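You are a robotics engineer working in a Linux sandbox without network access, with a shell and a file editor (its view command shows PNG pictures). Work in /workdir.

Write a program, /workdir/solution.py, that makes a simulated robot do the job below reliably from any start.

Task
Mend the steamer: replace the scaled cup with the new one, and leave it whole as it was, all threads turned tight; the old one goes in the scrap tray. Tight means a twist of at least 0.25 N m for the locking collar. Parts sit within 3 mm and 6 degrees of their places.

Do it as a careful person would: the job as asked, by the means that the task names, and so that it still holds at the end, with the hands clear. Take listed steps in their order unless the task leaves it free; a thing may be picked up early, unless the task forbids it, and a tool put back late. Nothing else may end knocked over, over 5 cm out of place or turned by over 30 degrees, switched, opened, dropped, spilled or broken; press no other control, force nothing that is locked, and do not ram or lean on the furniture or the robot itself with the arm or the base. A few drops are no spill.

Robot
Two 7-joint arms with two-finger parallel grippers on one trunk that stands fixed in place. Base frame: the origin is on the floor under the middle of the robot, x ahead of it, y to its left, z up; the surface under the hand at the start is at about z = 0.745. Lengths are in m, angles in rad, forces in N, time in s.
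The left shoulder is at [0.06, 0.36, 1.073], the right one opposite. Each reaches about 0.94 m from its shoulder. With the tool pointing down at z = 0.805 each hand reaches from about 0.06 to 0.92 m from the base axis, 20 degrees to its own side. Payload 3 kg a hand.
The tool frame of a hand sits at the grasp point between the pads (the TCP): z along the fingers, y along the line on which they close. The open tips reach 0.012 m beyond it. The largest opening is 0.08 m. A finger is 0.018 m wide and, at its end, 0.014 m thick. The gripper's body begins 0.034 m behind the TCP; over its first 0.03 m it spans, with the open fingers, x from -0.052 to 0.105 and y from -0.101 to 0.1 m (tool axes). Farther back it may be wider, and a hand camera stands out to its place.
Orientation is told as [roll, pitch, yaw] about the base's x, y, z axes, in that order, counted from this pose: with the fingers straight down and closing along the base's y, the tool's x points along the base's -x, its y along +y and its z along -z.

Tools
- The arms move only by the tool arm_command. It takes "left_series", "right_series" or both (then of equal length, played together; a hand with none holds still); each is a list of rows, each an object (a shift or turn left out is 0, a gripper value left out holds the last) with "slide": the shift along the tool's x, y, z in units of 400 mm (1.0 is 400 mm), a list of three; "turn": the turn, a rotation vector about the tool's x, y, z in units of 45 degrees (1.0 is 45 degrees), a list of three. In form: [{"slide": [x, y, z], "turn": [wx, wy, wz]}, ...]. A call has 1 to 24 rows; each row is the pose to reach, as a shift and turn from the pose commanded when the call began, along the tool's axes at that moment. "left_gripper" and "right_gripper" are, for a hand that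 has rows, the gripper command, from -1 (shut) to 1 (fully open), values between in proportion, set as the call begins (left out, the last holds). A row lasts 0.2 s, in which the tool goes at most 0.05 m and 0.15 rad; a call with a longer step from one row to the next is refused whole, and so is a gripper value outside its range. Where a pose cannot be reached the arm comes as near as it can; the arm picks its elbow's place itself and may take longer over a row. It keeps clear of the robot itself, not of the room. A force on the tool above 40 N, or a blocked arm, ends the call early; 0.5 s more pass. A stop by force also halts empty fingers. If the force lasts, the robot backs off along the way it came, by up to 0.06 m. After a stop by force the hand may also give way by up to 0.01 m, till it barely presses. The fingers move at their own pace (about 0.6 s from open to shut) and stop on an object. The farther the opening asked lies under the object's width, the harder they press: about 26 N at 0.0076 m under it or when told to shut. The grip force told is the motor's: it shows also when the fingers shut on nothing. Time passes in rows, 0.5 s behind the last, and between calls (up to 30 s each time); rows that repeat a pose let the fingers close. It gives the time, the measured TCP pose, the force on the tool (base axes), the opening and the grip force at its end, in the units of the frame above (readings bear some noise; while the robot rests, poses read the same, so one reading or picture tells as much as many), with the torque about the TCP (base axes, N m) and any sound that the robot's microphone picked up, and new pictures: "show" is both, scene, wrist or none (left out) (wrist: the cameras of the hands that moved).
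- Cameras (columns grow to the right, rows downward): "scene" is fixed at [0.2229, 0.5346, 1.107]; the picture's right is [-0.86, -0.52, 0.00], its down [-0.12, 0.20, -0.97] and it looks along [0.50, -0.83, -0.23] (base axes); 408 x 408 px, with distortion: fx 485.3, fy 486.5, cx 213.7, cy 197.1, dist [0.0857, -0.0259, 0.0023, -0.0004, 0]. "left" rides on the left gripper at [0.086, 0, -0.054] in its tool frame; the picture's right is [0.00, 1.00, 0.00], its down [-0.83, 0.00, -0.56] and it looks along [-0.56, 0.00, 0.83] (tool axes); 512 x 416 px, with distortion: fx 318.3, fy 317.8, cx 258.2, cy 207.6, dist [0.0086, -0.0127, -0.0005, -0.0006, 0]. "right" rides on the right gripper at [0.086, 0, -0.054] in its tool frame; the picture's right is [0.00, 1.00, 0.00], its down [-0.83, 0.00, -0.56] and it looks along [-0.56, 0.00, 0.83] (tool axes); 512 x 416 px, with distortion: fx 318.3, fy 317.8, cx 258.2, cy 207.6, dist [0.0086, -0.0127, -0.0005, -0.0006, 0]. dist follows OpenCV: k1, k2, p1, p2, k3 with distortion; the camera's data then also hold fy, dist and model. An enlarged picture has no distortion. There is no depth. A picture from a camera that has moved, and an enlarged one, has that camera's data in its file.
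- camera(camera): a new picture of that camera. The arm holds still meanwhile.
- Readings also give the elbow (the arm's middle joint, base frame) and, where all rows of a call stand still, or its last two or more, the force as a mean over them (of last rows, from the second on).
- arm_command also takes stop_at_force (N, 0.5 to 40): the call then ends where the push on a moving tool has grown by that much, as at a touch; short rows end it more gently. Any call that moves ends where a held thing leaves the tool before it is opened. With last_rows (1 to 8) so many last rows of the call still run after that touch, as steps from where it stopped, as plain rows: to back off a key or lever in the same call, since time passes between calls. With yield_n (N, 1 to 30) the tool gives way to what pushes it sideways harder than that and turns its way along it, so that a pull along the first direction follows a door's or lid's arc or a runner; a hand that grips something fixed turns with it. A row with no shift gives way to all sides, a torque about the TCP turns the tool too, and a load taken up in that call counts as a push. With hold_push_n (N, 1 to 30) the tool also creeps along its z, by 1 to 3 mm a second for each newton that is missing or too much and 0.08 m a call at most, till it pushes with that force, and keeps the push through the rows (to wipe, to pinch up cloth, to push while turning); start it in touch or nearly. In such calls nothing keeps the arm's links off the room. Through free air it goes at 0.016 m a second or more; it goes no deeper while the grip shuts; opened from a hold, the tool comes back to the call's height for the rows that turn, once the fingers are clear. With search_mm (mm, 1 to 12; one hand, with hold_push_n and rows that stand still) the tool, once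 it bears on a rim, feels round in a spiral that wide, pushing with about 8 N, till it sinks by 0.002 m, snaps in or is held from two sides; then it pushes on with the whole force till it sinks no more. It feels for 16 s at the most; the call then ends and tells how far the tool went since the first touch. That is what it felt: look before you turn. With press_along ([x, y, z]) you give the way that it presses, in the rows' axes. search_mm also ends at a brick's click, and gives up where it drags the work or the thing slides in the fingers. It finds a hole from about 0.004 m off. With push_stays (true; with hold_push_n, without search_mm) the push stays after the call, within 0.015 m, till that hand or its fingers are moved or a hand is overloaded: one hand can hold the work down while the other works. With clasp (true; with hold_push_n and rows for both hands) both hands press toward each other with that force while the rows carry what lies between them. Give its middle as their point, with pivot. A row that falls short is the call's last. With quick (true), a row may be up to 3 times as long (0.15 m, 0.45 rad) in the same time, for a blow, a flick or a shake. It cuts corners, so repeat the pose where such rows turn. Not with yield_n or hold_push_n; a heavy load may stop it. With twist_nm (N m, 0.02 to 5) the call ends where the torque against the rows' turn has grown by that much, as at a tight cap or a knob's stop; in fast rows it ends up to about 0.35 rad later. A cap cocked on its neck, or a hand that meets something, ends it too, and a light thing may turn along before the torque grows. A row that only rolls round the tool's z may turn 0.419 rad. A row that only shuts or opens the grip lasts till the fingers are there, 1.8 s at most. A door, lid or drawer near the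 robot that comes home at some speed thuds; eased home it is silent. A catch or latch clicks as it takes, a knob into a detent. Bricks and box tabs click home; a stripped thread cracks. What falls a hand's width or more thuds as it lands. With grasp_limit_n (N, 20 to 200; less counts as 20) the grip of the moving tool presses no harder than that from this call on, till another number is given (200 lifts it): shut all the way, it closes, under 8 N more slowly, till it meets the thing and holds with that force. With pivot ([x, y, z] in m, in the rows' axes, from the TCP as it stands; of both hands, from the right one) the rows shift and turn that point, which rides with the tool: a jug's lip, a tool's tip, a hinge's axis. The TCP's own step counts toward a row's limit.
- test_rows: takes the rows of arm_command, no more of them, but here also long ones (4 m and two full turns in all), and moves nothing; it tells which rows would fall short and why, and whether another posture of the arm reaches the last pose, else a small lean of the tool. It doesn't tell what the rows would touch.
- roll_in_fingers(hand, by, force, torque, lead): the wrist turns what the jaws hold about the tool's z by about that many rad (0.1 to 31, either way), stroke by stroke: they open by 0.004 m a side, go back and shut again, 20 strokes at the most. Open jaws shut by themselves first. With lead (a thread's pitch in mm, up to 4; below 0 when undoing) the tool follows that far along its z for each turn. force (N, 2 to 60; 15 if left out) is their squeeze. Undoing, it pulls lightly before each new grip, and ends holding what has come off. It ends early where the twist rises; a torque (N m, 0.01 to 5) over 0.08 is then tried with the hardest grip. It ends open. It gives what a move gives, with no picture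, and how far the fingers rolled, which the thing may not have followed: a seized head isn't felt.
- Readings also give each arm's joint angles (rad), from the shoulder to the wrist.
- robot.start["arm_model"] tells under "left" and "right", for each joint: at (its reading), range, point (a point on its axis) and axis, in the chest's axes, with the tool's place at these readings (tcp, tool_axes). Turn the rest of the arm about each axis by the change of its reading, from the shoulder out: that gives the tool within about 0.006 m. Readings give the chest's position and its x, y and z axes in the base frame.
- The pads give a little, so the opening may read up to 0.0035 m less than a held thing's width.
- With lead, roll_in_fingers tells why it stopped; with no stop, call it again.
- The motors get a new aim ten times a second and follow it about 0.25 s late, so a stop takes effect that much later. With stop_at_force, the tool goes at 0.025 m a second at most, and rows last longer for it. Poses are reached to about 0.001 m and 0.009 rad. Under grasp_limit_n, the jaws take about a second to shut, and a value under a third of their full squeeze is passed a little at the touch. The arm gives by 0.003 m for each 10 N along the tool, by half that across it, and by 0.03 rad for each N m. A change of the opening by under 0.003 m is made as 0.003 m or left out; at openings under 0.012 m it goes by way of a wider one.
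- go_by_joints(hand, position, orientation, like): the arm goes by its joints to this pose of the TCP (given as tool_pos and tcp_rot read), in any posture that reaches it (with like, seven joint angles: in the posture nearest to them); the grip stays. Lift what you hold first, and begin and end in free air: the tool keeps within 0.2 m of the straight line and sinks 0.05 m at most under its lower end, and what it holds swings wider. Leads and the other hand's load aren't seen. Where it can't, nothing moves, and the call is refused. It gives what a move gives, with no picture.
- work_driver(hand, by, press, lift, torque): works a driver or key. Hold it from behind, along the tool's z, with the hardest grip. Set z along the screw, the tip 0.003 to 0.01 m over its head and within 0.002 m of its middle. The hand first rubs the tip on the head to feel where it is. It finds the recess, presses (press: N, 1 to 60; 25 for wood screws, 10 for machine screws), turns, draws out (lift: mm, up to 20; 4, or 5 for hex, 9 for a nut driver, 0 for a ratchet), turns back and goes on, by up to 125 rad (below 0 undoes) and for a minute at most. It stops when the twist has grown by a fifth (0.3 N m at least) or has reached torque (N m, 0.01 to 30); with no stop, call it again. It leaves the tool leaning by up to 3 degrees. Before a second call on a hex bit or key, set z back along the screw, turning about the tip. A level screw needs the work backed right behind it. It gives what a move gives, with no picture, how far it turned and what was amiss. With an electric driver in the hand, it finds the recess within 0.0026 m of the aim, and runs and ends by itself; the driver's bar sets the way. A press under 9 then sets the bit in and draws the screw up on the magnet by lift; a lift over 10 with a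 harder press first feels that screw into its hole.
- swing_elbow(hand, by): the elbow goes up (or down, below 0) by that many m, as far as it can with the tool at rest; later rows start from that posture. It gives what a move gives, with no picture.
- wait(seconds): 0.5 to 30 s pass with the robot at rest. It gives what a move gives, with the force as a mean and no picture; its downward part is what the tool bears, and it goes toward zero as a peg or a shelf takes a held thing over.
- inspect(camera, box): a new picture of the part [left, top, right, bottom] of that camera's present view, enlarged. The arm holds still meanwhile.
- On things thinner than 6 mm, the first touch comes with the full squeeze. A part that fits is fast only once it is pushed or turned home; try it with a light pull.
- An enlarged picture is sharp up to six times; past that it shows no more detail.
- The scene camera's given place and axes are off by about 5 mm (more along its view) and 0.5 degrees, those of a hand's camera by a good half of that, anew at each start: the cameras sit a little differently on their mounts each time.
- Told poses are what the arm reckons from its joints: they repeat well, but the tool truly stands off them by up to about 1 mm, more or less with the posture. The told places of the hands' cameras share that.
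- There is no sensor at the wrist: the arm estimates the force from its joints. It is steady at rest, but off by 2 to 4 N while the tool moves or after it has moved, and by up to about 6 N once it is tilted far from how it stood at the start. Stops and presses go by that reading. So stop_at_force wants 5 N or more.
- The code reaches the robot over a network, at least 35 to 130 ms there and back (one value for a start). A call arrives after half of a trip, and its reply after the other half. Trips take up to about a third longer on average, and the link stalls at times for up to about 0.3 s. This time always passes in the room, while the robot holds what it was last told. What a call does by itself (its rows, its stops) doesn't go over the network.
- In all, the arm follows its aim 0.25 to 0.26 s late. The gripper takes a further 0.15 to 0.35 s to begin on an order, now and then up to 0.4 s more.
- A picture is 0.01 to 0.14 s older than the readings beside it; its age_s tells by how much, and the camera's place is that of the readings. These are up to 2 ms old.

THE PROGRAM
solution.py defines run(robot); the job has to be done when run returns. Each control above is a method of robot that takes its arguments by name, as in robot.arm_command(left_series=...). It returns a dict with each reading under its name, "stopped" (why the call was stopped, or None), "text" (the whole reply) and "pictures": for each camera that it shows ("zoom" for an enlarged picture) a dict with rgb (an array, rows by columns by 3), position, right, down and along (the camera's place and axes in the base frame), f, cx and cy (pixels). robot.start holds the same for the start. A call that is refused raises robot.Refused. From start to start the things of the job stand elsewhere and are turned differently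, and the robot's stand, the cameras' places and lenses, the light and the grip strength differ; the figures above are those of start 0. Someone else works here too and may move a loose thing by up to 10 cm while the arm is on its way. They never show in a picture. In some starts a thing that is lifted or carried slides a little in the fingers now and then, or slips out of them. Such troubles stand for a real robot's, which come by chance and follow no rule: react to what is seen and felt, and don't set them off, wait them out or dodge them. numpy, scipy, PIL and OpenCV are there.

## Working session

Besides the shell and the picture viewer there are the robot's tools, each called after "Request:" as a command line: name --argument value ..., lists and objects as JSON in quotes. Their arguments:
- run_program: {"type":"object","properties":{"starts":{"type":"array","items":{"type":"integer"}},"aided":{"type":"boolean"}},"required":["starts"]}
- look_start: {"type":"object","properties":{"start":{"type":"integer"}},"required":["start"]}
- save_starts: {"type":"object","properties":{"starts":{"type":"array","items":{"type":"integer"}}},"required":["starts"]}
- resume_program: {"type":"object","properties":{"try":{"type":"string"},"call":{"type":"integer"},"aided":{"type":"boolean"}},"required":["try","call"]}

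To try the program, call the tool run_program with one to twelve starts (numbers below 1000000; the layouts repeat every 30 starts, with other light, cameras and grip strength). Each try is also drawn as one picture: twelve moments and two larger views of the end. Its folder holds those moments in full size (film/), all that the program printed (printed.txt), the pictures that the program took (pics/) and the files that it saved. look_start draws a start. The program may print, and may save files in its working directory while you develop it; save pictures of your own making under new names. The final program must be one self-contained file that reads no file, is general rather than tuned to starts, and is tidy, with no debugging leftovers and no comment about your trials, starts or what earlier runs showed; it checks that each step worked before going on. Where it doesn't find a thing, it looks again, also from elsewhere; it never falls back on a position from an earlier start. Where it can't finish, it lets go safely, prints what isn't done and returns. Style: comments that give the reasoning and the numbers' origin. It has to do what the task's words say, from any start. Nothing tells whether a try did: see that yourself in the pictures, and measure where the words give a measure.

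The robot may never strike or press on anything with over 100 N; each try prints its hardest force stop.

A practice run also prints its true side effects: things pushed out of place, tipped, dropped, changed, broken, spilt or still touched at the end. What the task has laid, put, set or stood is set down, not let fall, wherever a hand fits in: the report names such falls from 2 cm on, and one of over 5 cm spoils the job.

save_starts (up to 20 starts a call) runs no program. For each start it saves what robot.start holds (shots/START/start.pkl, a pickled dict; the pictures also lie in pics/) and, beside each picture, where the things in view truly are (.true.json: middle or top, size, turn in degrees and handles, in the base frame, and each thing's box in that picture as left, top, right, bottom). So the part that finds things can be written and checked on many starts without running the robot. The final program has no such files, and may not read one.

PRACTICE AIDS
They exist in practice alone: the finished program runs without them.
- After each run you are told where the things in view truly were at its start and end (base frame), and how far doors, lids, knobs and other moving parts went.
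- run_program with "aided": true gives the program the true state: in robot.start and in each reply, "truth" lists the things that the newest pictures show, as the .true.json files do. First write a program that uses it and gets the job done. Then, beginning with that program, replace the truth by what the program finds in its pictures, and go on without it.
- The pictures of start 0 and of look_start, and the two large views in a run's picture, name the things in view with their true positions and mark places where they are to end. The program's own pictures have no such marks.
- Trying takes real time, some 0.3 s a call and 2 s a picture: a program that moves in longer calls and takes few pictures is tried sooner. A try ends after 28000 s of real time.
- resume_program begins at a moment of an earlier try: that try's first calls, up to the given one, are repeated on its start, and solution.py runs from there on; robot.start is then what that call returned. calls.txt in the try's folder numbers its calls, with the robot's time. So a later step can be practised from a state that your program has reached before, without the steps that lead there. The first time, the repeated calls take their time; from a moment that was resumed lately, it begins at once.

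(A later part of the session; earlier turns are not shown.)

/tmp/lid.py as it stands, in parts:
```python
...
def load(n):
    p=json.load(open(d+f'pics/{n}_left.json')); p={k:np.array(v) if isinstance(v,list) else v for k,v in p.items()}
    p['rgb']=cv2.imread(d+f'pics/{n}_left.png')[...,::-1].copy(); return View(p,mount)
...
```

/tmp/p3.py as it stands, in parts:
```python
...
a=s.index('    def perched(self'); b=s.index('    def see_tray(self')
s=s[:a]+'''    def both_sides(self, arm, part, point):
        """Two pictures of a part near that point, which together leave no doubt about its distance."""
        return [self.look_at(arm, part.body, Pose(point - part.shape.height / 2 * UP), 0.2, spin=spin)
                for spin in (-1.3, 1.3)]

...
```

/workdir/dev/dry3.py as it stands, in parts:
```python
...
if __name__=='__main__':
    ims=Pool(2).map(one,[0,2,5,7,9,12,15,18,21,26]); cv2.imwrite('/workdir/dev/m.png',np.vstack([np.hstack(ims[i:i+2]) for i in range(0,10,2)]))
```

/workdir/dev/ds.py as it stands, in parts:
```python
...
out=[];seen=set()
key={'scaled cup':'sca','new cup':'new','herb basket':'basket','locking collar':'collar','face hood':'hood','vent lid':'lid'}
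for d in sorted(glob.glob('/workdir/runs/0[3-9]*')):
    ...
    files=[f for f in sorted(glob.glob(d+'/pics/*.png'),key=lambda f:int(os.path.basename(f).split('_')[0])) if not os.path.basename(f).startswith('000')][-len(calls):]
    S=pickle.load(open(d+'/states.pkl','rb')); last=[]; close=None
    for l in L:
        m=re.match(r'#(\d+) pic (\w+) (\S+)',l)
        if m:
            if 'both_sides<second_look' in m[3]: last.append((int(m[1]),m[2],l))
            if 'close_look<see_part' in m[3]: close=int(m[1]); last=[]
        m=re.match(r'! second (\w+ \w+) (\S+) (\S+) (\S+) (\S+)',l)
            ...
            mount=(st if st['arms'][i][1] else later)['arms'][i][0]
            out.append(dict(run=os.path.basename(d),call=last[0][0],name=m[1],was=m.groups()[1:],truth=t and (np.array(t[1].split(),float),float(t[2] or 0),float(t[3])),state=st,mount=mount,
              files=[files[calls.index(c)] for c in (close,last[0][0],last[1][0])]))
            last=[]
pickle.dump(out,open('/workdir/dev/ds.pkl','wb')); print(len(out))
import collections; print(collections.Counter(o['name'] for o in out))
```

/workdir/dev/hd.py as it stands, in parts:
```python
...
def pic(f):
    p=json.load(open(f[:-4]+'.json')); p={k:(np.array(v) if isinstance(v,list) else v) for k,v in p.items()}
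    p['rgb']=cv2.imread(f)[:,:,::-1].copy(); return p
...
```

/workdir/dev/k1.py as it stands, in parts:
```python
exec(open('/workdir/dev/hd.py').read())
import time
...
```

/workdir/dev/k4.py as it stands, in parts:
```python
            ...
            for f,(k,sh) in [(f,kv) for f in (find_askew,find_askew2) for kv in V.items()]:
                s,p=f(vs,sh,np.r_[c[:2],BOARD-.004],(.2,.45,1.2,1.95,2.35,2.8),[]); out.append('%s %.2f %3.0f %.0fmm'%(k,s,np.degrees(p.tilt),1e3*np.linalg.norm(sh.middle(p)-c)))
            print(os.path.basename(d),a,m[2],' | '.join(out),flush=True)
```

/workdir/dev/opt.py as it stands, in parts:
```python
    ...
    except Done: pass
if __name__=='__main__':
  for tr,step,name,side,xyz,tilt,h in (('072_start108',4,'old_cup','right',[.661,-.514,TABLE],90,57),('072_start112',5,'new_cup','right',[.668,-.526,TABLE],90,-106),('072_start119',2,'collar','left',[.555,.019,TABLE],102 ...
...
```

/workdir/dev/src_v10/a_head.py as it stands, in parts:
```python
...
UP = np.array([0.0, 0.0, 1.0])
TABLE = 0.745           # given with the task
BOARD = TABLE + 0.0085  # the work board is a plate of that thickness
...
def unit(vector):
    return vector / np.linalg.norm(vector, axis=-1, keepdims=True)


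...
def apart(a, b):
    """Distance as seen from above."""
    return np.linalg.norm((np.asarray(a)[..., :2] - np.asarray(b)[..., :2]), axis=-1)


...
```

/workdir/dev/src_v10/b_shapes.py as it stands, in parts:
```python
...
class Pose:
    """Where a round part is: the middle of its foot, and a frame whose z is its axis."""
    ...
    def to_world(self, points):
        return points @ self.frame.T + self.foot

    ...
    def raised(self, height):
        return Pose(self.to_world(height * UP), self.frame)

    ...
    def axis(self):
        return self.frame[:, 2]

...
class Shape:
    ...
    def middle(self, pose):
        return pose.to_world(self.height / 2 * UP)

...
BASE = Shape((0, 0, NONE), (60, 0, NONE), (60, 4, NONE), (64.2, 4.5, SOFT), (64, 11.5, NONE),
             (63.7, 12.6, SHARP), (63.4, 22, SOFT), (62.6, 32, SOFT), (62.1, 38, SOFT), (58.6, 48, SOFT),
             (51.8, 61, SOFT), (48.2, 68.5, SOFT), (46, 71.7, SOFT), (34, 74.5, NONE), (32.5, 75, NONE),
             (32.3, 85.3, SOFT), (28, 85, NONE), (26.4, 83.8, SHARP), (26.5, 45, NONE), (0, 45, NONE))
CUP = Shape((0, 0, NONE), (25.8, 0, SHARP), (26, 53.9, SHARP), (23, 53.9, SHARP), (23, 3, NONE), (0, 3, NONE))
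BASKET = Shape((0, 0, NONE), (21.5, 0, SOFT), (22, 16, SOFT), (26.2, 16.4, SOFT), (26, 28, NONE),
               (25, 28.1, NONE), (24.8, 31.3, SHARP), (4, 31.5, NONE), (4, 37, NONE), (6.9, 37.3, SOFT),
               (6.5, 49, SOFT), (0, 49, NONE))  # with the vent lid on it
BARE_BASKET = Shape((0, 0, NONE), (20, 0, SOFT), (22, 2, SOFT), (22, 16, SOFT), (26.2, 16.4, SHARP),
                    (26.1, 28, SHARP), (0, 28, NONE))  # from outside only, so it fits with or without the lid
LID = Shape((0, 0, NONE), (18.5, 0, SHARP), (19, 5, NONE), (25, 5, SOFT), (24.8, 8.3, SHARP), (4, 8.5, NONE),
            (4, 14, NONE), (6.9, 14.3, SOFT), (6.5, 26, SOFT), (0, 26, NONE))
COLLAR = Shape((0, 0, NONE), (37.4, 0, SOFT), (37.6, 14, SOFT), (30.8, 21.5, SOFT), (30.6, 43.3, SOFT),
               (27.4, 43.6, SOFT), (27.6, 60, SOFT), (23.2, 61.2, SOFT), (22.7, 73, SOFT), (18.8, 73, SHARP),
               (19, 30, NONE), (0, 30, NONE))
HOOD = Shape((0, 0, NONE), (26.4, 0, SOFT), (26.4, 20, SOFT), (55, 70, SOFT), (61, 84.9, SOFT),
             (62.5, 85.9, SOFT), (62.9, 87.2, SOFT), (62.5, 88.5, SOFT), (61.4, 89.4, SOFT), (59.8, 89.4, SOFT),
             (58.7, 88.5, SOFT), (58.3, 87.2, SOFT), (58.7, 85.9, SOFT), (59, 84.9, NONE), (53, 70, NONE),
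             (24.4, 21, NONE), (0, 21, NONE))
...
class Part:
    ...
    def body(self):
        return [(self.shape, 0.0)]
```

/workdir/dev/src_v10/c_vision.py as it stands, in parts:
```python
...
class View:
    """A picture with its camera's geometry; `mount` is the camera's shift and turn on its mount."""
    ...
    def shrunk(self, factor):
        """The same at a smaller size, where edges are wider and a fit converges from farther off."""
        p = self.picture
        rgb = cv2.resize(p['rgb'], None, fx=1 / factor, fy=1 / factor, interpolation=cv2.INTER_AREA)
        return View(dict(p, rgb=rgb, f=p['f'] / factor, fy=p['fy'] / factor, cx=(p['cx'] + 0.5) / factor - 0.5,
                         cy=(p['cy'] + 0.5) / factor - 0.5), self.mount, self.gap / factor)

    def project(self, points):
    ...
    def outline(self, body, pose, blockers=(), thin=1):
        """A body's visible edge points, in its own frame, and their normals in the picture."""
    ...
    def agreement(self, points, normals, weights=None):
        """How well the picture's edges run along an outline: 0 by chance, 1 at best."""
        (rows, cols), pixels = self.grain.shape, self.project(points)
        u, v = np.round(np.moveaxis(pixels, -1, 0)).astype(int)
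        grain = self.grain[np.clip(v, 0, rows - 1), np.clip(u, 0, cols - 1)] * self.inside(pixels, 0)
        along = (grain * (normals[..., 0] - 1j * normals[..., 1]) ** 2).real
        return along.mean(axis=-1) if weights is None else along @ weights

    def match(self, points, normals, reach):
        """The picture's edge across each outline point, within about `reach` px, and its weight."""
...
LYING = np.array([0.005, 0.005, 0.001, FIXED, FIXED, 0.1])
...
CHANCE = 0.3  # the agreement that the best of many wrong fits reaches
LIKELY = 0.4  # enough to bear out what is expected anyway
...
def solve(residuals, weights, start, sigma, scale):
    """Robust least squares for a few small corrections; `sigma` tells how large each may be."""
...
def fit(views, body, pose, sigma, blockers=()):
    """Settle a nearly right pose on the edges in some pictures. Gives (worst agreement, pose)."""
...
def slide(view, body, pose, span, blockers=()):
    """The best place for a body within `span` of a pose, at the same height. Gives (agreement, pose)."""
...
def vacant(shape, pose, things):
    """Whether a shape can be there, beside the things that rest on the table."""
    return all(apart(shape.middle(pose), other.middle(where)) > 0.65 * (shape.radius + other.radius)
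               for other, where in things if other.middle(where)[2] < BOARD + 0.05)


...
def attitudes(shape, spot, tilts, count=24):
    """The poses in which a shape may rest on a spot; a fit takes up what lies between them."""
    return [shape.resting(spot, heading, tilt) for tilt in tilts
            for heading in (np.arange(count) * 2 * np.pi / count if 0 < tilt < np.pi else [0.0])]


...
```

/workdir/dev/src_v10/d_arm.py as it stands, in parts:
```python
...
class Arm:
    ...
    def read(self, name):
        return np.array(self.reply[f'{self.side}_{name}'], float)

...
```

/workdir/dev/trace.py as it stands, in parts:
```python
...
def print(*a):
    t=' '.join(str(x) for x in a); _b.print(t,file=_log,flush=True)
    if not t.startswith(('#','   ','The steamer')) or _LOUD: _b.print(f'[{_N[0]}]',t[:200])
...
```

```bash
cd /workdir; cat dev/hd.py; cat > dev/ev.py <<'E'
exec(open('/workdir/dev/hd.py').read())
from multiprocessing import Pool
import time
D=pickle.load(open('/workdir/dev/ds.pkl','rb'))
SH={'scaled cup':(CUP,(0,np.pi/2,np.pi)),'new cup':(CUP,(0,np.pi/2,np.pi)),'herb basket':(BARE_BASKET,(0,1.1,1.29,np.pi)),'locking collar':(COLLAR,(0,1.78,np.pi)),'face hood':(HOOD,(0,1.17,np.pi)),'vent lid':(LID,(0,2.37))}
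def aim(vs):
    A=np.zeros((3,3)); b=np.zeros(3)
    for v in vs:
        d=unit(v.axes.T@np.array([0,-np.tan(0.594-0.5),1])); M=np.eye(3)-np.outer(d,d); A+=M; b+=M@v.eye
    return np.linalg.solve(A,b)
def blockers(o):
    s=o['state']; base=Pose(*s['base']); sh=[CUP,CUP,BASKET,COLLAR,HOOD,LID]; names=['scaled cup','new cup','herb basket','locking collar','face hood','vent lid']
    B=[(BASE,base)]
    for shape,n,(pose,fallen,h) in zip(sh,names,s['parts']):
        if n==o['name'] or (o['name']=='vent lid' and n=='herb basket'): continue
        if pose: B.append((shape,Pose(*pose)))
        elif h is not None: B.append((shape,base.raised(h)))
    return B
def two(views,body,starts,blockers):
    halves=[v.shrunk(2) for v in views]
    hits=[fit(halves,body,slide(halves[0],body,start,0.02,blockers)[1],LYING,blockers) for start in starts]
    hits=[fit(views,body,p,LYING,blockers) for s,p in sorted(hits,key=lambda h:-h[0])[:8]]
    def ev(p):
        t=0
        for v in views:
            pts,n=v.outline(body,p,blockers)
            if len(pts): t+=(v.agreement(p.to_world(pts),n)-CHANCE)*len(pts)
        return t
    return sorted([(ev(p),s,p) for s,p in hits],key=lambda h:-h[0])
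def one(o):
    vs=[View(pic(f),o['mount']) for f in o['files'][1:]]; a=aim(vs); shape,tilts=SH[o['name']]; B=blockers(o); body=[(shape,0.)]
    t=time.time()
    R=two(vs,body,[s for lv in (BOARD,TABLE) for s in attitudes(shape,np.r_[a[:2],lv],tilts)],B)
    tr=o['truth']; near=tr is not None and apart(tr[0],a)<0.03
    e,s,p=R[0]
    alt=[r for r in R if r[2].axis@p.axis<0]
    ims=[]
    for v in vs:
        im=v.picture['rgb'].copy(); u=v.project(p.to_world(shape.height*UP)); cv2.circle(im,tuple(int(x) for x in u),3,(0,255,0),-1); ims.append(cv2.resize(im[130:330,156:356],(110,110)))
    return '%s %3d %-10s near %d t%3.0f was %s | %.2f ev %3.0f t%3.0f h%4.0f err %3.0f | flip %s | %.1fs'%(o['run'][:3]+o['run'][9:],o['call'],o['name'][:10],near,tr[1] if tr else -1,' '.join(o['was']),s,e,np.degrees(p.tilt),np.degrees(p.heading),1e3*np.linalg.norm(shape.middle(p)-tr[0]) if tr else -1,'%.2f %3.0f'%(alt[0][1],alt[0][0]) if alt else '-',time.time()-t),np.hstack(ims)
if __name__=='__main__':
    sel=[o for o in D if any(k in o['name'] for k in sys.argv[1:])]
    R=Pool(2).map(one,sel)
    for i,(t,im) in enumerate(R): print(i,t); cv2.putText(im,str(i),(2,12),0,.45,(255,255,0))
    ims=[r[1] for r in R]; ims+=[ims[0]*0]*(-len(ims)%7)
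    cv2.imwrite('/workdir/dev/m.png',np.vstack([np.hstack(ims[i:i+7]) for i in range(0,len(ims),7)])[...,::-1])
E
time OMP_NUM_THREADS=1 python3 dev/ev.py cup
```

```text
# data set of pictures with the hood in the hand
import sys,glob,re,os,json,pickle,numpy as np,cv2
exec(''.join(open(f).read() for f in sorted(glob.glob('/workdir/src/[a-e]_*.py'))))
def vec(s): return np.array([float(x) for x in s.split()])
def pic(f):
    p=json.load(open(f[:-4]+'.json')); p={k:(np.array(v) if isinstance(v,list) else v) for k,v in p.items()}
    p['rgb']=cv2.imread(f)[:,:,::-1].copy(); return p
def cases(pat,thing='hood',half=0.0447):
    out=[]
    for d in sorted(sum((glob.glob('/workdir/runs/'+p) for p in pat.split()),[])):
        L=open(d+'/trace.txt').read().split('\n')
        calls=[int(m.group(1)) for m in (re.match(r'#(\d+) pic',l) for l in L) if m]
        files=sorted(glob.glob(d+'/pics/*.png'),key=lambda f:int(os.path.basename(f).split('_')[0]))
        files=[f for f in files if not os.path.basename(f).startswith('000')][-len(calls):]
        st=pickle.load(open(d+'/states.pkl','rb')); mounts=st[max(st)][2]['arms']
        for a,b in zip(L,L[1:]):
            if a.startswith('#') and ' pic ' in a and 'find_held' in b:
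                m=re.search(thing+r'=\[([^]]*)\](\d*)y(\S+)',a); e=re.search(r'find_held (\S+) \[([^]]*)\] tilt (\S+) +shift \[([^]]*)\]',b)
                if m and np.linalg.norm(vec(m[1])-[0,0,half]-vec(e[2]))<0.016:
                    n=int(a.split()[0][1:]); side=a.split()[2]; p=pic(files[calls.index(n)])
                    told=np.array([p['right'],p['down'],p['along']]); C=np.array([[0,1,0],[-0.83,0,-0.56],[-0.56,0,0.83]]); C=C/np.linalg.norm(C,axis=1)[:,None]
                    R=Rotation.from_matrix(told.T@C).as_matrix(); tool=Pose(p['position']-R@CAMERA,R)
                    out.append(dict(run=os.path.basename(d),n=n,side=side,what=a.split()[3].split('<')[0],pic=p,mount=mounts[side=='right'][0],tool=tool,true=vec(m[1]),tilt=float(m[2] or 0),
                                    est=vec(e[2]),prior=vec(e[2])-R@vec(e[4])/1e3,score=float(e[1])))
    return out
def draw(v,body,pose,k=2):
    im=cv2.resize(v.picture['rgb'][:,:,::-1],None,fx=k,fy=k,interpolation=cv2.INTER_CUBIC); im=cv2.convertScaleAbs(im,alpha=1.4)
    pts,n=v.outline(body,pose); px=v.project(pose.to_world(pts)); t,w=v.match(pose.to_world(pts),n,1.5)
    for p,q,ww in zip(px,t,w):
        cv2.circle(im,tuple(np.round(((p+.5)*k-.5)*16).astype(int)),18,(0,255,0) if np.linalg.norm(p-q)<0.7 and ww>0.3 else (0,0,255),-1,16,4)
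    return im
0 061189 181 scaled cup near 0 t180 was 0.0 None 0.22 2.07 | 0.14 ev -14 t 90 h  20 err 111 | flip 0.09 -23 | 1.6s
1 061189 189 scaled cup near 1 t180 was 0.87 3.14 0.87 3.13 | 0.87 ev 189 t180 h   2 err   1 | flip 0.61 121 | 1.6s
2 061189 211 scaled cup near 0 t -1 was 0.61 3.14 0.61 3.14 | 0.61 ev 105 t180 h   2 err  -1 | flip 0.43  56 | 2.4s
3 061189 239 scaled cup near 1 t 90 was 0.52 1.57 0.27 1.99 | 0.54 ev 108 t 90 h -33 err   1 | flip 0.53  96 | 2.1s
4 061189 262 scaled cup near 1 t 90 was 0.54 1.57 0.35 1.9 | 0.54 ev 114 t 90 h -15 err   1 | flip 0.50  92 | 2.3s
5 061189 284 scaled cup near 1 t 90 was 0.55 1.57 0.3 2.78 | 0.55 ev 107 t 90 h -14 err   2 | flip 0.49  89 | 2.4s
6 061193 134 scaled cup near 0 t180 was 0.0 None 0.1 0.45 | 0.06 ev -15 t 90 h  29 err 117 | flip 0.04 -34 | 2.4s
7 061193 142 scaled cup near 1 t180 was 0.82 3.14 0.81 3.13 | 0.82 ev 179 t180 h   3 err   2 | flip 0.58 117 | 2.2s
8 061193 165 scaled cup near 0 t -1 was 0.49 3.14 0.36 0.01 | 0.49 ev  66 t180 h   5 err  -1 | flip 0.32  18 | 2.4s
9 061193 194 scaled cup near 1 t 90 was 0.51 1.57 0.23 2.65 | 0.51 ev  79 t 90 h -95 err   2 | flip 0.42  60 | 1.5s
10 061193 218 scaled cup near 1 t 90 was 0.44 1.57 0.23 1.99 | 0.44 ev  75 t 90 h 103 err   2 | flip 0.40  60 | 1.9s
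11 062189  18 scaled cup near 1 t180 was 0.87 3.14 0.87 3.13 | 0.23 ev  82 t180 h   6 err   2 | flip 0.25  51 | 1.4s
12 062189  40 scaled cup near 1 t180 was 0.61 3.14 0.6 3.14 | 0.17 ev  57 t180 h   4 err   3 | flip 0.24  35 | 1.8s
13 062189  58 scaled cup near 1 t180 was 0.59 3.14 0.58 3.14 | 0.16 ev  52 t180 h   5 err   3 | flip 0.24  36 | 1.7s
14 062189  82 scaled cup near 1 t180 was 0.63 3.14 0.43 0.01 | 0.18 ev  50 t180 h   7 err   3 | flip 0.23  32 | 2.1s
15 062189 102 scaled cup near 0 t180 was 0.0 None 0.11 2.78 | 0.04 ev -53 t 90 h  42 err  79 | flip 0.07 -64 | 2.1s
16 062189 114 scaled cup near 1 t180 was 0.59 3.14 0.55 3.1 | 0.13 ev  41 t180 h   7 err   2 | flip 0.27  24 | 2.2s
17 062189 139 scaled cup near 0 t -1 was 0.65 3.14 0.46 0.01 | 0.22 ev  60 t180 h   7 err  -1 | flip 0.27  35 | 1.8s
18 062189 167 scaled cup near 0 t -1 was 0.63 3.14 0.44 0.01 | 0.24 ev  57 t180 h   7 err  -1 | flip 0.28  32 | 2.4s
19 062189 195 scaled cup near 0 t -1 was 0.62 3.14 0.42 0.01 | 0.23 ev  58 t180 h   6 err  -1 | flip 0.31  32 | 2.6s
20 065189  18 scaled cup near 1 t180 was 0.87 3.14 0.87 3.14 | 0.23 ev  84 t180 h   4 err   2 | flip 0.25  52 | 2.1s
21 065189  40 scaled cup near 1 t180 was 0.48 3.14 0.46 3.14 | 0.19 ev  26 t180 h   4 err   2 | flip 0.19  -2 | 2.4s
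22 065189  68 scaled cup near 1 t 90 was 0.54 1.57 0.3 2.03 | 0.34 ev  42 t 90 h  56 err   2 | flip 0.34  35 | 2.3s
23 065189  91 scaled cup near 1 t 90 was 0.47 1.57 0.28 1.97 | 0.33 ev  35 t 90 h  73 err   2 | flip 0.31  26 | 1.5s
24 065189 133 scaled cup near 0 t  0 was 0.0 None 0.33 2.77 | 0.07 ev -56 t 90 h -16 err  35 | flip 0.06 -59 | 2.2s
25 065189 141 scaled cup near 1 t  0 was 0.64 0.0 0.64 0.0 | 0.42 ev  92 t  0 h   1 err   2 | flip 0.40  68 | 1.4s
26 072108 163 scaled cup near 0 t 90 was 0.0 None 0.29 1.08 | 0.16 ev -28 t 90 h  -0 err  90 | flip 0.14 -46 | 1.6s
27 072108 173 scaled cup near 1 t 90 was 0.78 1.57 0.78 1.57 | 0.78 ev 175 t 90 h  99 err   1 | flip 0.69 165 | 2.1s
28 072108 197 scaled cup near 1 t 90 was 0.57 1.57 0.36 1.99 | 0.57 ev 107 t 90 h  61 err   2 | flip 0.50 100 | 1.8s
29 072108 219 scaled cup near 1 t 90 was 0.59 1.57 0.28 2.01 | 0.60 ev 106 t 90 h  57 err   1 | flip 0.53  95 | 2.0s
30 072108 241 scaled cup near 1 t 90 was 0.53 1.57 0.36 1.96 | 0.53 ev 103 t 90 h  58 err   1 | flip 0.49  95 | 1.8s
31 072108 263 scaled cup near 1 t 90 was 0.56 1.57 0.37 1.96 | 0.56 ev 114 t 90 h  57 err   1 | flip 0.50 100 | 1.7s
32 072108 285 scaled cup near 1 t 90 was 0.57 1.57 0.32 2.01 | 0.57 ev 111 t 90 h  57 err   1 | flip 0.51  98 | 1.5s
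33 072108 307 scaled cup near 1 t 90 was 0.59 1.57 0.22 2.66 | 0.59 ev 109 t 90 h  58 err   1 | flip 0.52  99 | 1.4s
34 072112 125 scaled cup near 1 t  0 was 0.87 0.0 0.87 0.0 | 0.87 ev 225 t  0 h  -6 err   1 | flip 0.87 190 | 1.3s
35 072112 190 new cup    near 0 t 90 was 0.0 None 0.27 1.99 | 0.29 ev   7 t 90 h-146 err  61 | flip 0.22  -9 | 1.4s
36 072112 198 new cup    near 1 t 90 was 0.55 1.57 0.57 1.56 | 0.55 ev 104 t 90 h-173 err   1 | flip 0.56  91 | 1.5s
37 072112 227 new cup    near 1 t 90 was 0.31 1.57 0.27 2.0 | 0.57 ev  99 t 90 h-125 err   1 | flip 0.45  74 | 1.5s
38 072112 237 new cup    near 1 t 90 was 0.29 1.57 0.29 2.67 | 0.56 ev  96 t 90 h-125 err   1 | flip 0.46  72 | 1.4s
39 072112 247 new cup    near 0 t 90 was 0.0 None 0.27 1.97 | 0.15 ev -37 t 90 h -91 err 199 | flip 0.17 -40 | 1.4s
40 072112 253 new cup    near 0 t 90 was 0.0 None 0.36 1.19 | 0.21 ev  -9 t 90 h  90 err 198 | flip 0.20 -18 | 1.5s
41 072112 261 new cup    near 0 t 90 was 0.0 None 0.08 1.22 | 0.04 ev -60 t 90 h -29 err  85 | flip 0.03 -73 | 1.8s
42 072112 270 new cup    near 0 t 90 was 0.0 None 0.44 1.76 | 0.31 ev   5 t 90 h  -0 err 257 | flip 0.28   4 | 1.7s
43 072112 288 new cup    near 1 t 90 was 0.54 1.57 0.29 2.67 | 0.59 ev 108 t 90 h-125 err   1 | flip 0.50  82 | 1.9s
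44 072112 317 new cup    near 1 t 90 was 0.51 1.57 0.33 2.72 | 0.50 ev 100 t 90 h  74 err   1 | flip 0.51  79 | 1.5s
45 072112 346 new cup    near 1 t 90 was 0.31 1.57 0.29 2.01 | 0.58 ev 104 t 90 h-124 err   1 | flip 0.45  77 | 1.6s
46 072112 361 new cup    near 1 t 90 was 0.59 1.57 0.22 2.69 | 0.56 ev  96 t 90 h-123 err   1 | flip 0.44  78 | 1.5s
47 072112 389 new cup    near 1 t 90 was 0.36 1.57 0.31 2.07 | 0.50 ev  93 t 90 h  75 err   0 | flip 0.50  72 | 1.4s
48 072112 405 new cup    near 1 t 90 was 0.49 1.57 0.29 2.73 | 0.51 ev  94 t 90 h  75 err   0 | flip 0.51  77 | 1.4s
49 072112 434 new cup    near 1 t 90 was 0.3 1.57 0.28 2.67 | 0.58 ev 103 t 90 h-125 err   1 | flip 0.48  76 | 1.4s
50 072112 449 new cup    near 1 t 90 was 0.58 1.57 0.23 1.22 | 0.57 ev 104 t 90 h-124 err   0 | flip 0.45  79 | 1.4s
51 072112 478 new cup    near 1 t 90 was 0.49 1.57 0.31 2.72 | 0.49 ev  96 t 90 h  75 err   0 | flip 0.49  75 | 1.4s
52 072112 507 new cup    near 1 t 90 was 0.32 1.57 0.27 2.67 | 0.56 ev  97 t 90 h-124 err   1 | flip 0.46  77 | 1.4s
53 072112 522 new cup    near 1 t 90 was 0.52 1.57 0.27 2.67 | 0.58 ev 104 t 90 h-124 err   1 | flip 0.44  74 | 1.4s
54 072114 164 new cup    near 0 t  0 was 0.0 None 0.13 0.46 | 0.05 ev -48 t 90 h 103 err  51 | flip 0.05 -68 | 1.5s
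55 072114 172 new cup    near 1 t  0 was 0.66 0.0 0.67 0.01 | 0.66 ev 149 t  0 h  -1 err   1 | flip 0.57  92 | 1.7s
56 072116 179 new cup    near 1 t  0 was 0.74 0.0 0.74 0.01 | 0.74 ev 177 t  0 h  -1 err   1 | flip 0.64 120 | 2.3s
57 072117 146 scaled cup near 0 t180 was 0.0 None 0.15 2.26 | 0.04 ev -20 t 90 h  26 err 113 | flip 0.11 -30 | 1.8s
58 072117 154 scaled cup near 1 t180 was 0.86 3.14 0.86 3.13 | 0.86 ev 184 t180 h  -3 err   1 | flip 0.61 119 | 2.0s
59 072117 176 scaled cup near 1 t180 was 0.48 3.14 0.49 3.12 | 0.48 ev  83 t180 h   3 err   2 | flip 0.36  45 | 2.4s
60 072117 203 scaled cup near 1 t 90 was 0.6 1.57 0.28 2.79 | 0.55 ev 103 t 90 h -85 err   2 | flip 0.51  89 | 2.0s
61 072117 225 scaled cup near 1 t 90 was 0.59 1.57 0.37 1.89 | 0.59 ev 115 t 90 h  60 err   2 | flip 0.51 106 | 1.9s
62 072117 248 scaled cup near 1 t 90 was 0.57 1.57 0.36 1.97 | 0.57 ev 121 t 90 h  57 err   2 | flip 0.53 116 | 1.6s
63 072117 270 scaled cup near 1 t 90 was 0.57 1.57 0.34 1.98 | 0.59 ev 118 t 90 h  58 err   2 | flip 0.53 112 | 2.0s
64 072117 292 scaled cup near 1 t 90 was 0.55 1.57 0.39 1.9 | 0.60 ev 121 t 90 h  57 err   2 | flip 0.56 116 | 1.9s
real	1m8.167s
user	2m0.330s
sys	0m1.037s
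```

View /workdir/dev/m.png

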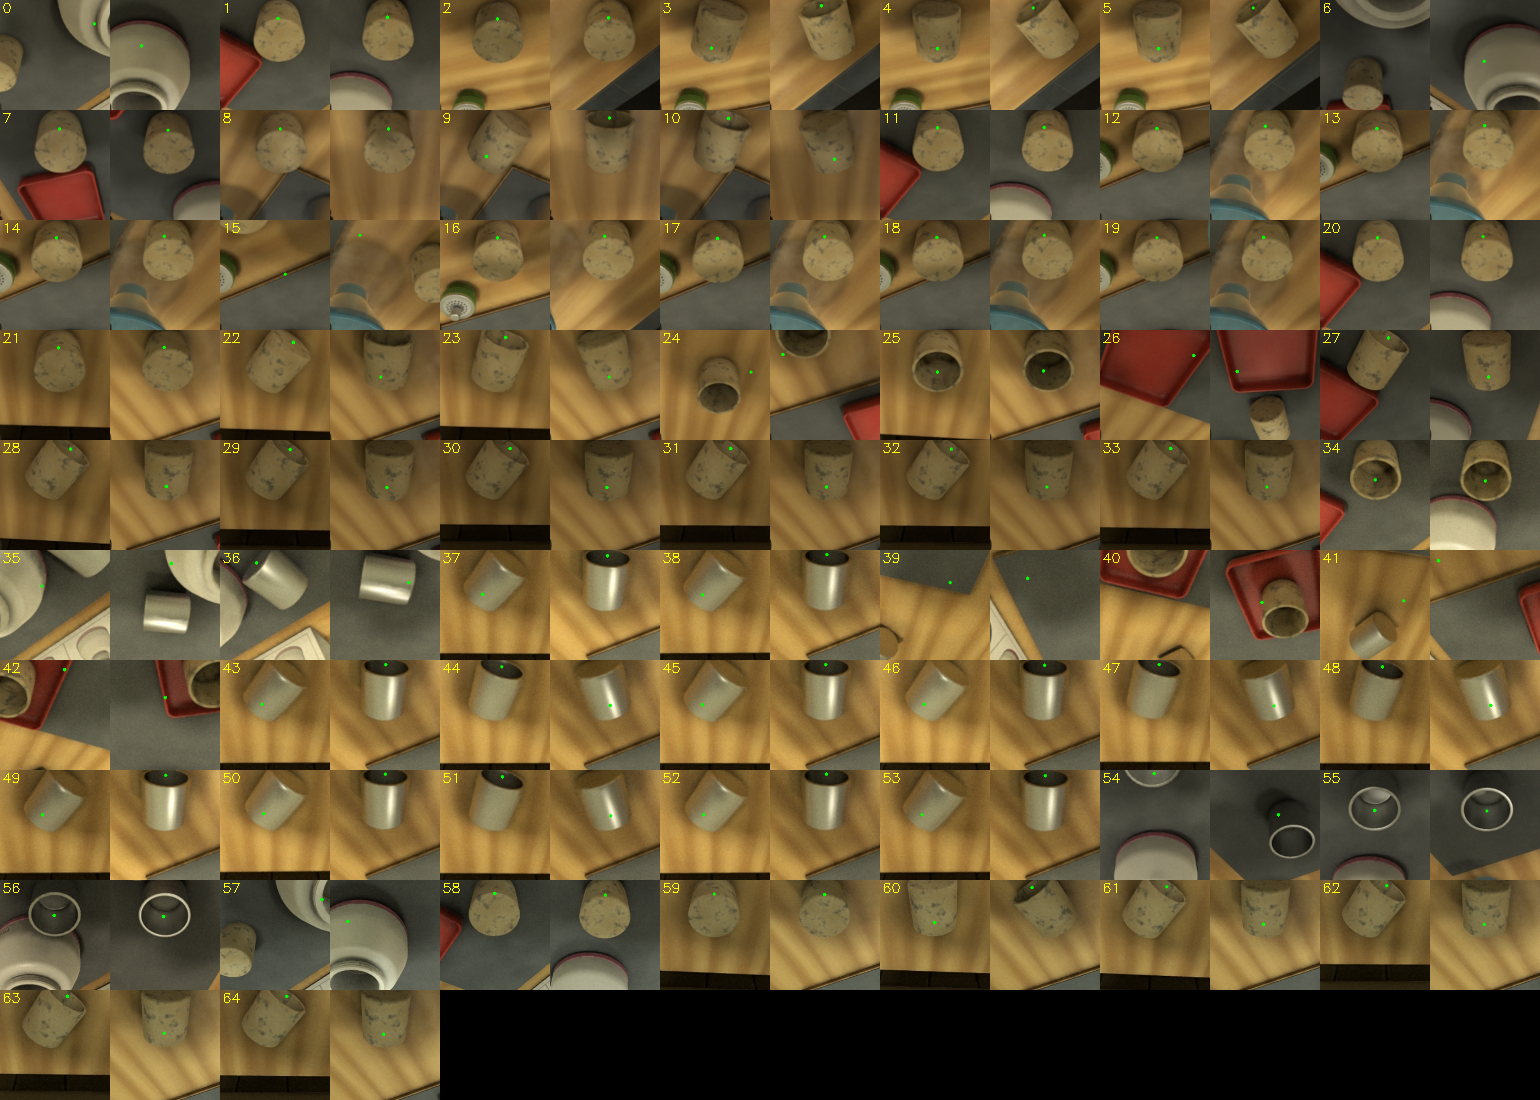

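```bash
cd /workdir; python3 - <<'E'
s=open('dev/ds.py').read()
s=s.replace("last=[]; close=None\n","last=[]; close=None; cal={}; side=None\n")
s=s.replace("        if m:\n            if 'both","        c=re.match(r' +calibrate \\S+ \\[([^]]*)\\]',l)\n        if c: cal[side]=np.array(c[1].split(),float)/1e3\n        if m:\n            side=m[2]\n            if 'both")
s=s.replace("mount=mount,","mount=cal.get(last[0][1],mount),")
open('dev/ds.py','w').write(s)
s=open('dev/ev.py').read()
a=s.index("def two"); 
s=s[:a]+'''
def evidence(v,body,p,blockers):
    pts,n=v.outline(body,p,blockers)
    return (v.agreement(p.to_world(pts),n)-CHANCE)*len(pts) if len(pts) else 0
def two(views,body,starts,blockers):
    halves=[v.shrunk(2) for v in views]
    hits=[fit(halves,body,slide(halves[0],body,start,0.02,blockers)[1],LYING,blockers) for start in starts]
    hits=[(s,*fit(views,body,p,LYING,blockers)) for s,p in hits if s>LIKELY and vacant(body[0][0],p,blockers)]
    return sorted([(sum(evidence(v,body,p,blockers) for v in views),h,s,p) for h,s,p in hits],key=lambda h:-h[0])
def one(o):
    vs=[View(pic(f),o['mount']) for f in o['files'][1:]]; a=aim(vs); shape,tilts=SH[o['name']]; B=blockers(o); body=[(shape,0.)]
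    R=two(vs,body,[s for lv in (BOARD,TABLE) for s in attitudes(shape,np.r_[a[:2],lv],tilts)],B)
    tr=o['truth']; near=tr is not None and apart(tr[0],a)<0.03
    t='%s %3d %-6s near %d t%3.0f was %-20s'%(o['run'][:3]+o['run'][9:],o['call'],o['name'][-6:],near,tr[1] if tr else -1,' '.join(o['was']))
    if not R: return t+'| -' if near else None
    e,h,s,p=R[0]
    return t+'| half %.2f %.2f ev %3.0f t%3.0f err %3.0f'%(h,s,e,np.degrees(p.tilt),1e3*np.linalg.norm(shape.middle(p)-tr[0]) if tr else -1)
if __name__=='__main__':
    seen=set(); sel=[]
    for o in D:
        k=(o['name'],o['run'][9:],o['was'][1],round(float(o['was'][0]),1),round(float(o['was'][2]),1),o['truth'] and tuple(o['truth'][0].round(2)))
        if k not in seen: seen.add(k); sel.append(o)
    R=Pool(2).map(one,sel); print(len(sel),sum(r is None for r in R),'far and rejected')
    for r in R:
        if r: print(r)
'''
open('dev/ev.py','w').write(s)
E
python3 dev/ds.py; time OMP_NUM_THREADS=1 python3 dev/ev.py > dev/ev.txt; head -1 dev/ev.txt; python3 - <<'E'
import re
ok=0
for l in open('/workdir/dev/ev.txt').read().split('\n')[1:-1]:
    m=re.search(r'near (\d) t *(-?\d+) was (\S+) (\S+) (\S+) (\S+) *\| (.*)',l)
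    n=re.match(r'half (\S+) (\S+) ev +(\S+) t *(\d+) err +(\S+)',m[7])
    if n and m[1]=='1' and abs(int(n[4])-int(m[2]))<4 and int(n[5])<=3 and float(n[2])>=float(m[3])-0.04 and float(n[1])>0.5 and float(n[2])>0.42: ok+=1
    else: print(l)
print(ok,'plainly good')
E
```

```text
295
Counter({'vent lid': 99, 'herb basket': 75, 'scaled cup': 43, 'face hood': 32, 'locking collar': 24, 'new cup': 22})
130 39 far and rejected
060160  12 basket near 1 t 15 was 0.47 3.14 0.77 0.25 | half 0.80 0.67 ev 116 t180 err   7
061185 104 basket near 1 t130 was 0.0 None 0.44 2.72  | half 0.53 0.43 ev  35 t  0 err  15
061185 119 basket near 1 t130 was 0.0 None 0.47 0.11  | half 0.55 0.41 ev  32 t  0 err  15
061185 147 basket near 0 t130 was 0.0 None 0.35 1.37  | half 0.40 0.38 ev  30 t 74 err 286
061185 234 basket near 1 t130 was 0.34 0.0 0.45 0.13  | half 0.54 0.34 ev  28 t  0 err  16
061189 211 ed cup near 0 t -1 was 0.61 3.14 0.61 3.14 | half 0.63 0.60 ev 104 t180 err  -1
061193 165 ed cup near 0 t -1 was 0.49 3.14 0.36 0.01 | half 0.53 0.48 ev  66 t180 err  -1
061193 218 ed cup near 1 t 90 was 0.44 1.57 0.23 1.99 | half 0.49 0.45 ev  77 t 90 err   2
061197 160 nt lid near 1 t136 was 0.55 2.37 0.17 0.41 | half 0.46 0.53 ev 100 t136 err   2
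061197 204 nt lid near 1 t136 was 0.54 2.37 0.16 0.4  | half 0.47 0.54 ev 102 t136 err   2
061197 213 nt lid near 1 t136 was 0.0 None 0.18 0.39  | half 0.47 0.53 ev 102 t136 err   2
062189 139 ed cup near 0 t -1 was 0.65 3.14 0.46 0.01 | half 0.71 0.65 ev 130 t180 err  -1
062189 167 ed cup near 0 t -1 was 0.63 3.14 0.44 0.01 | half 0.67 0.64 ev 125 t180 err  -1
064185   4 basket near 1 t130 was 0.0 None 0.81 2.26  | half 0.56 0.43 ev  33 t  0 err  13
067185 132 nt lid near 1 t136 was 0.0 None 0.5 2.38   | -
067185 345 nt lid near 1 t136 was 0.0 None 0.44 2.38  | -
069185 236 nt lid near 1 t136 was 0.59 2.37 0.6 2.39  | half 0.50 0.59 ev  92 t136 err   1
071185  46 nt lid near 1 t136 was 0.0 None 0.59 2.38  | half 0.48 0.59 ev  96 t136 err   2
072117 176 ed cup near 1 t180 was 0.48 3.14 0.49 3.12 | half 0.49 0.48 ev  84 t180 err   2
072117 203 ed cup near 1 t 90 was 0.6 1.57 0.28 2.79  | half 0.61 0.55 ev 102 t 90 err   2
072120  50 e hood near 1 t 73 was 0.33 1.17 0.73 1.27 | half 0.47 0.33 ev  29 t 67 err   6
70 plainly good
real	2m39.615s
user	5m12.374s
sys	0m2.173s
```

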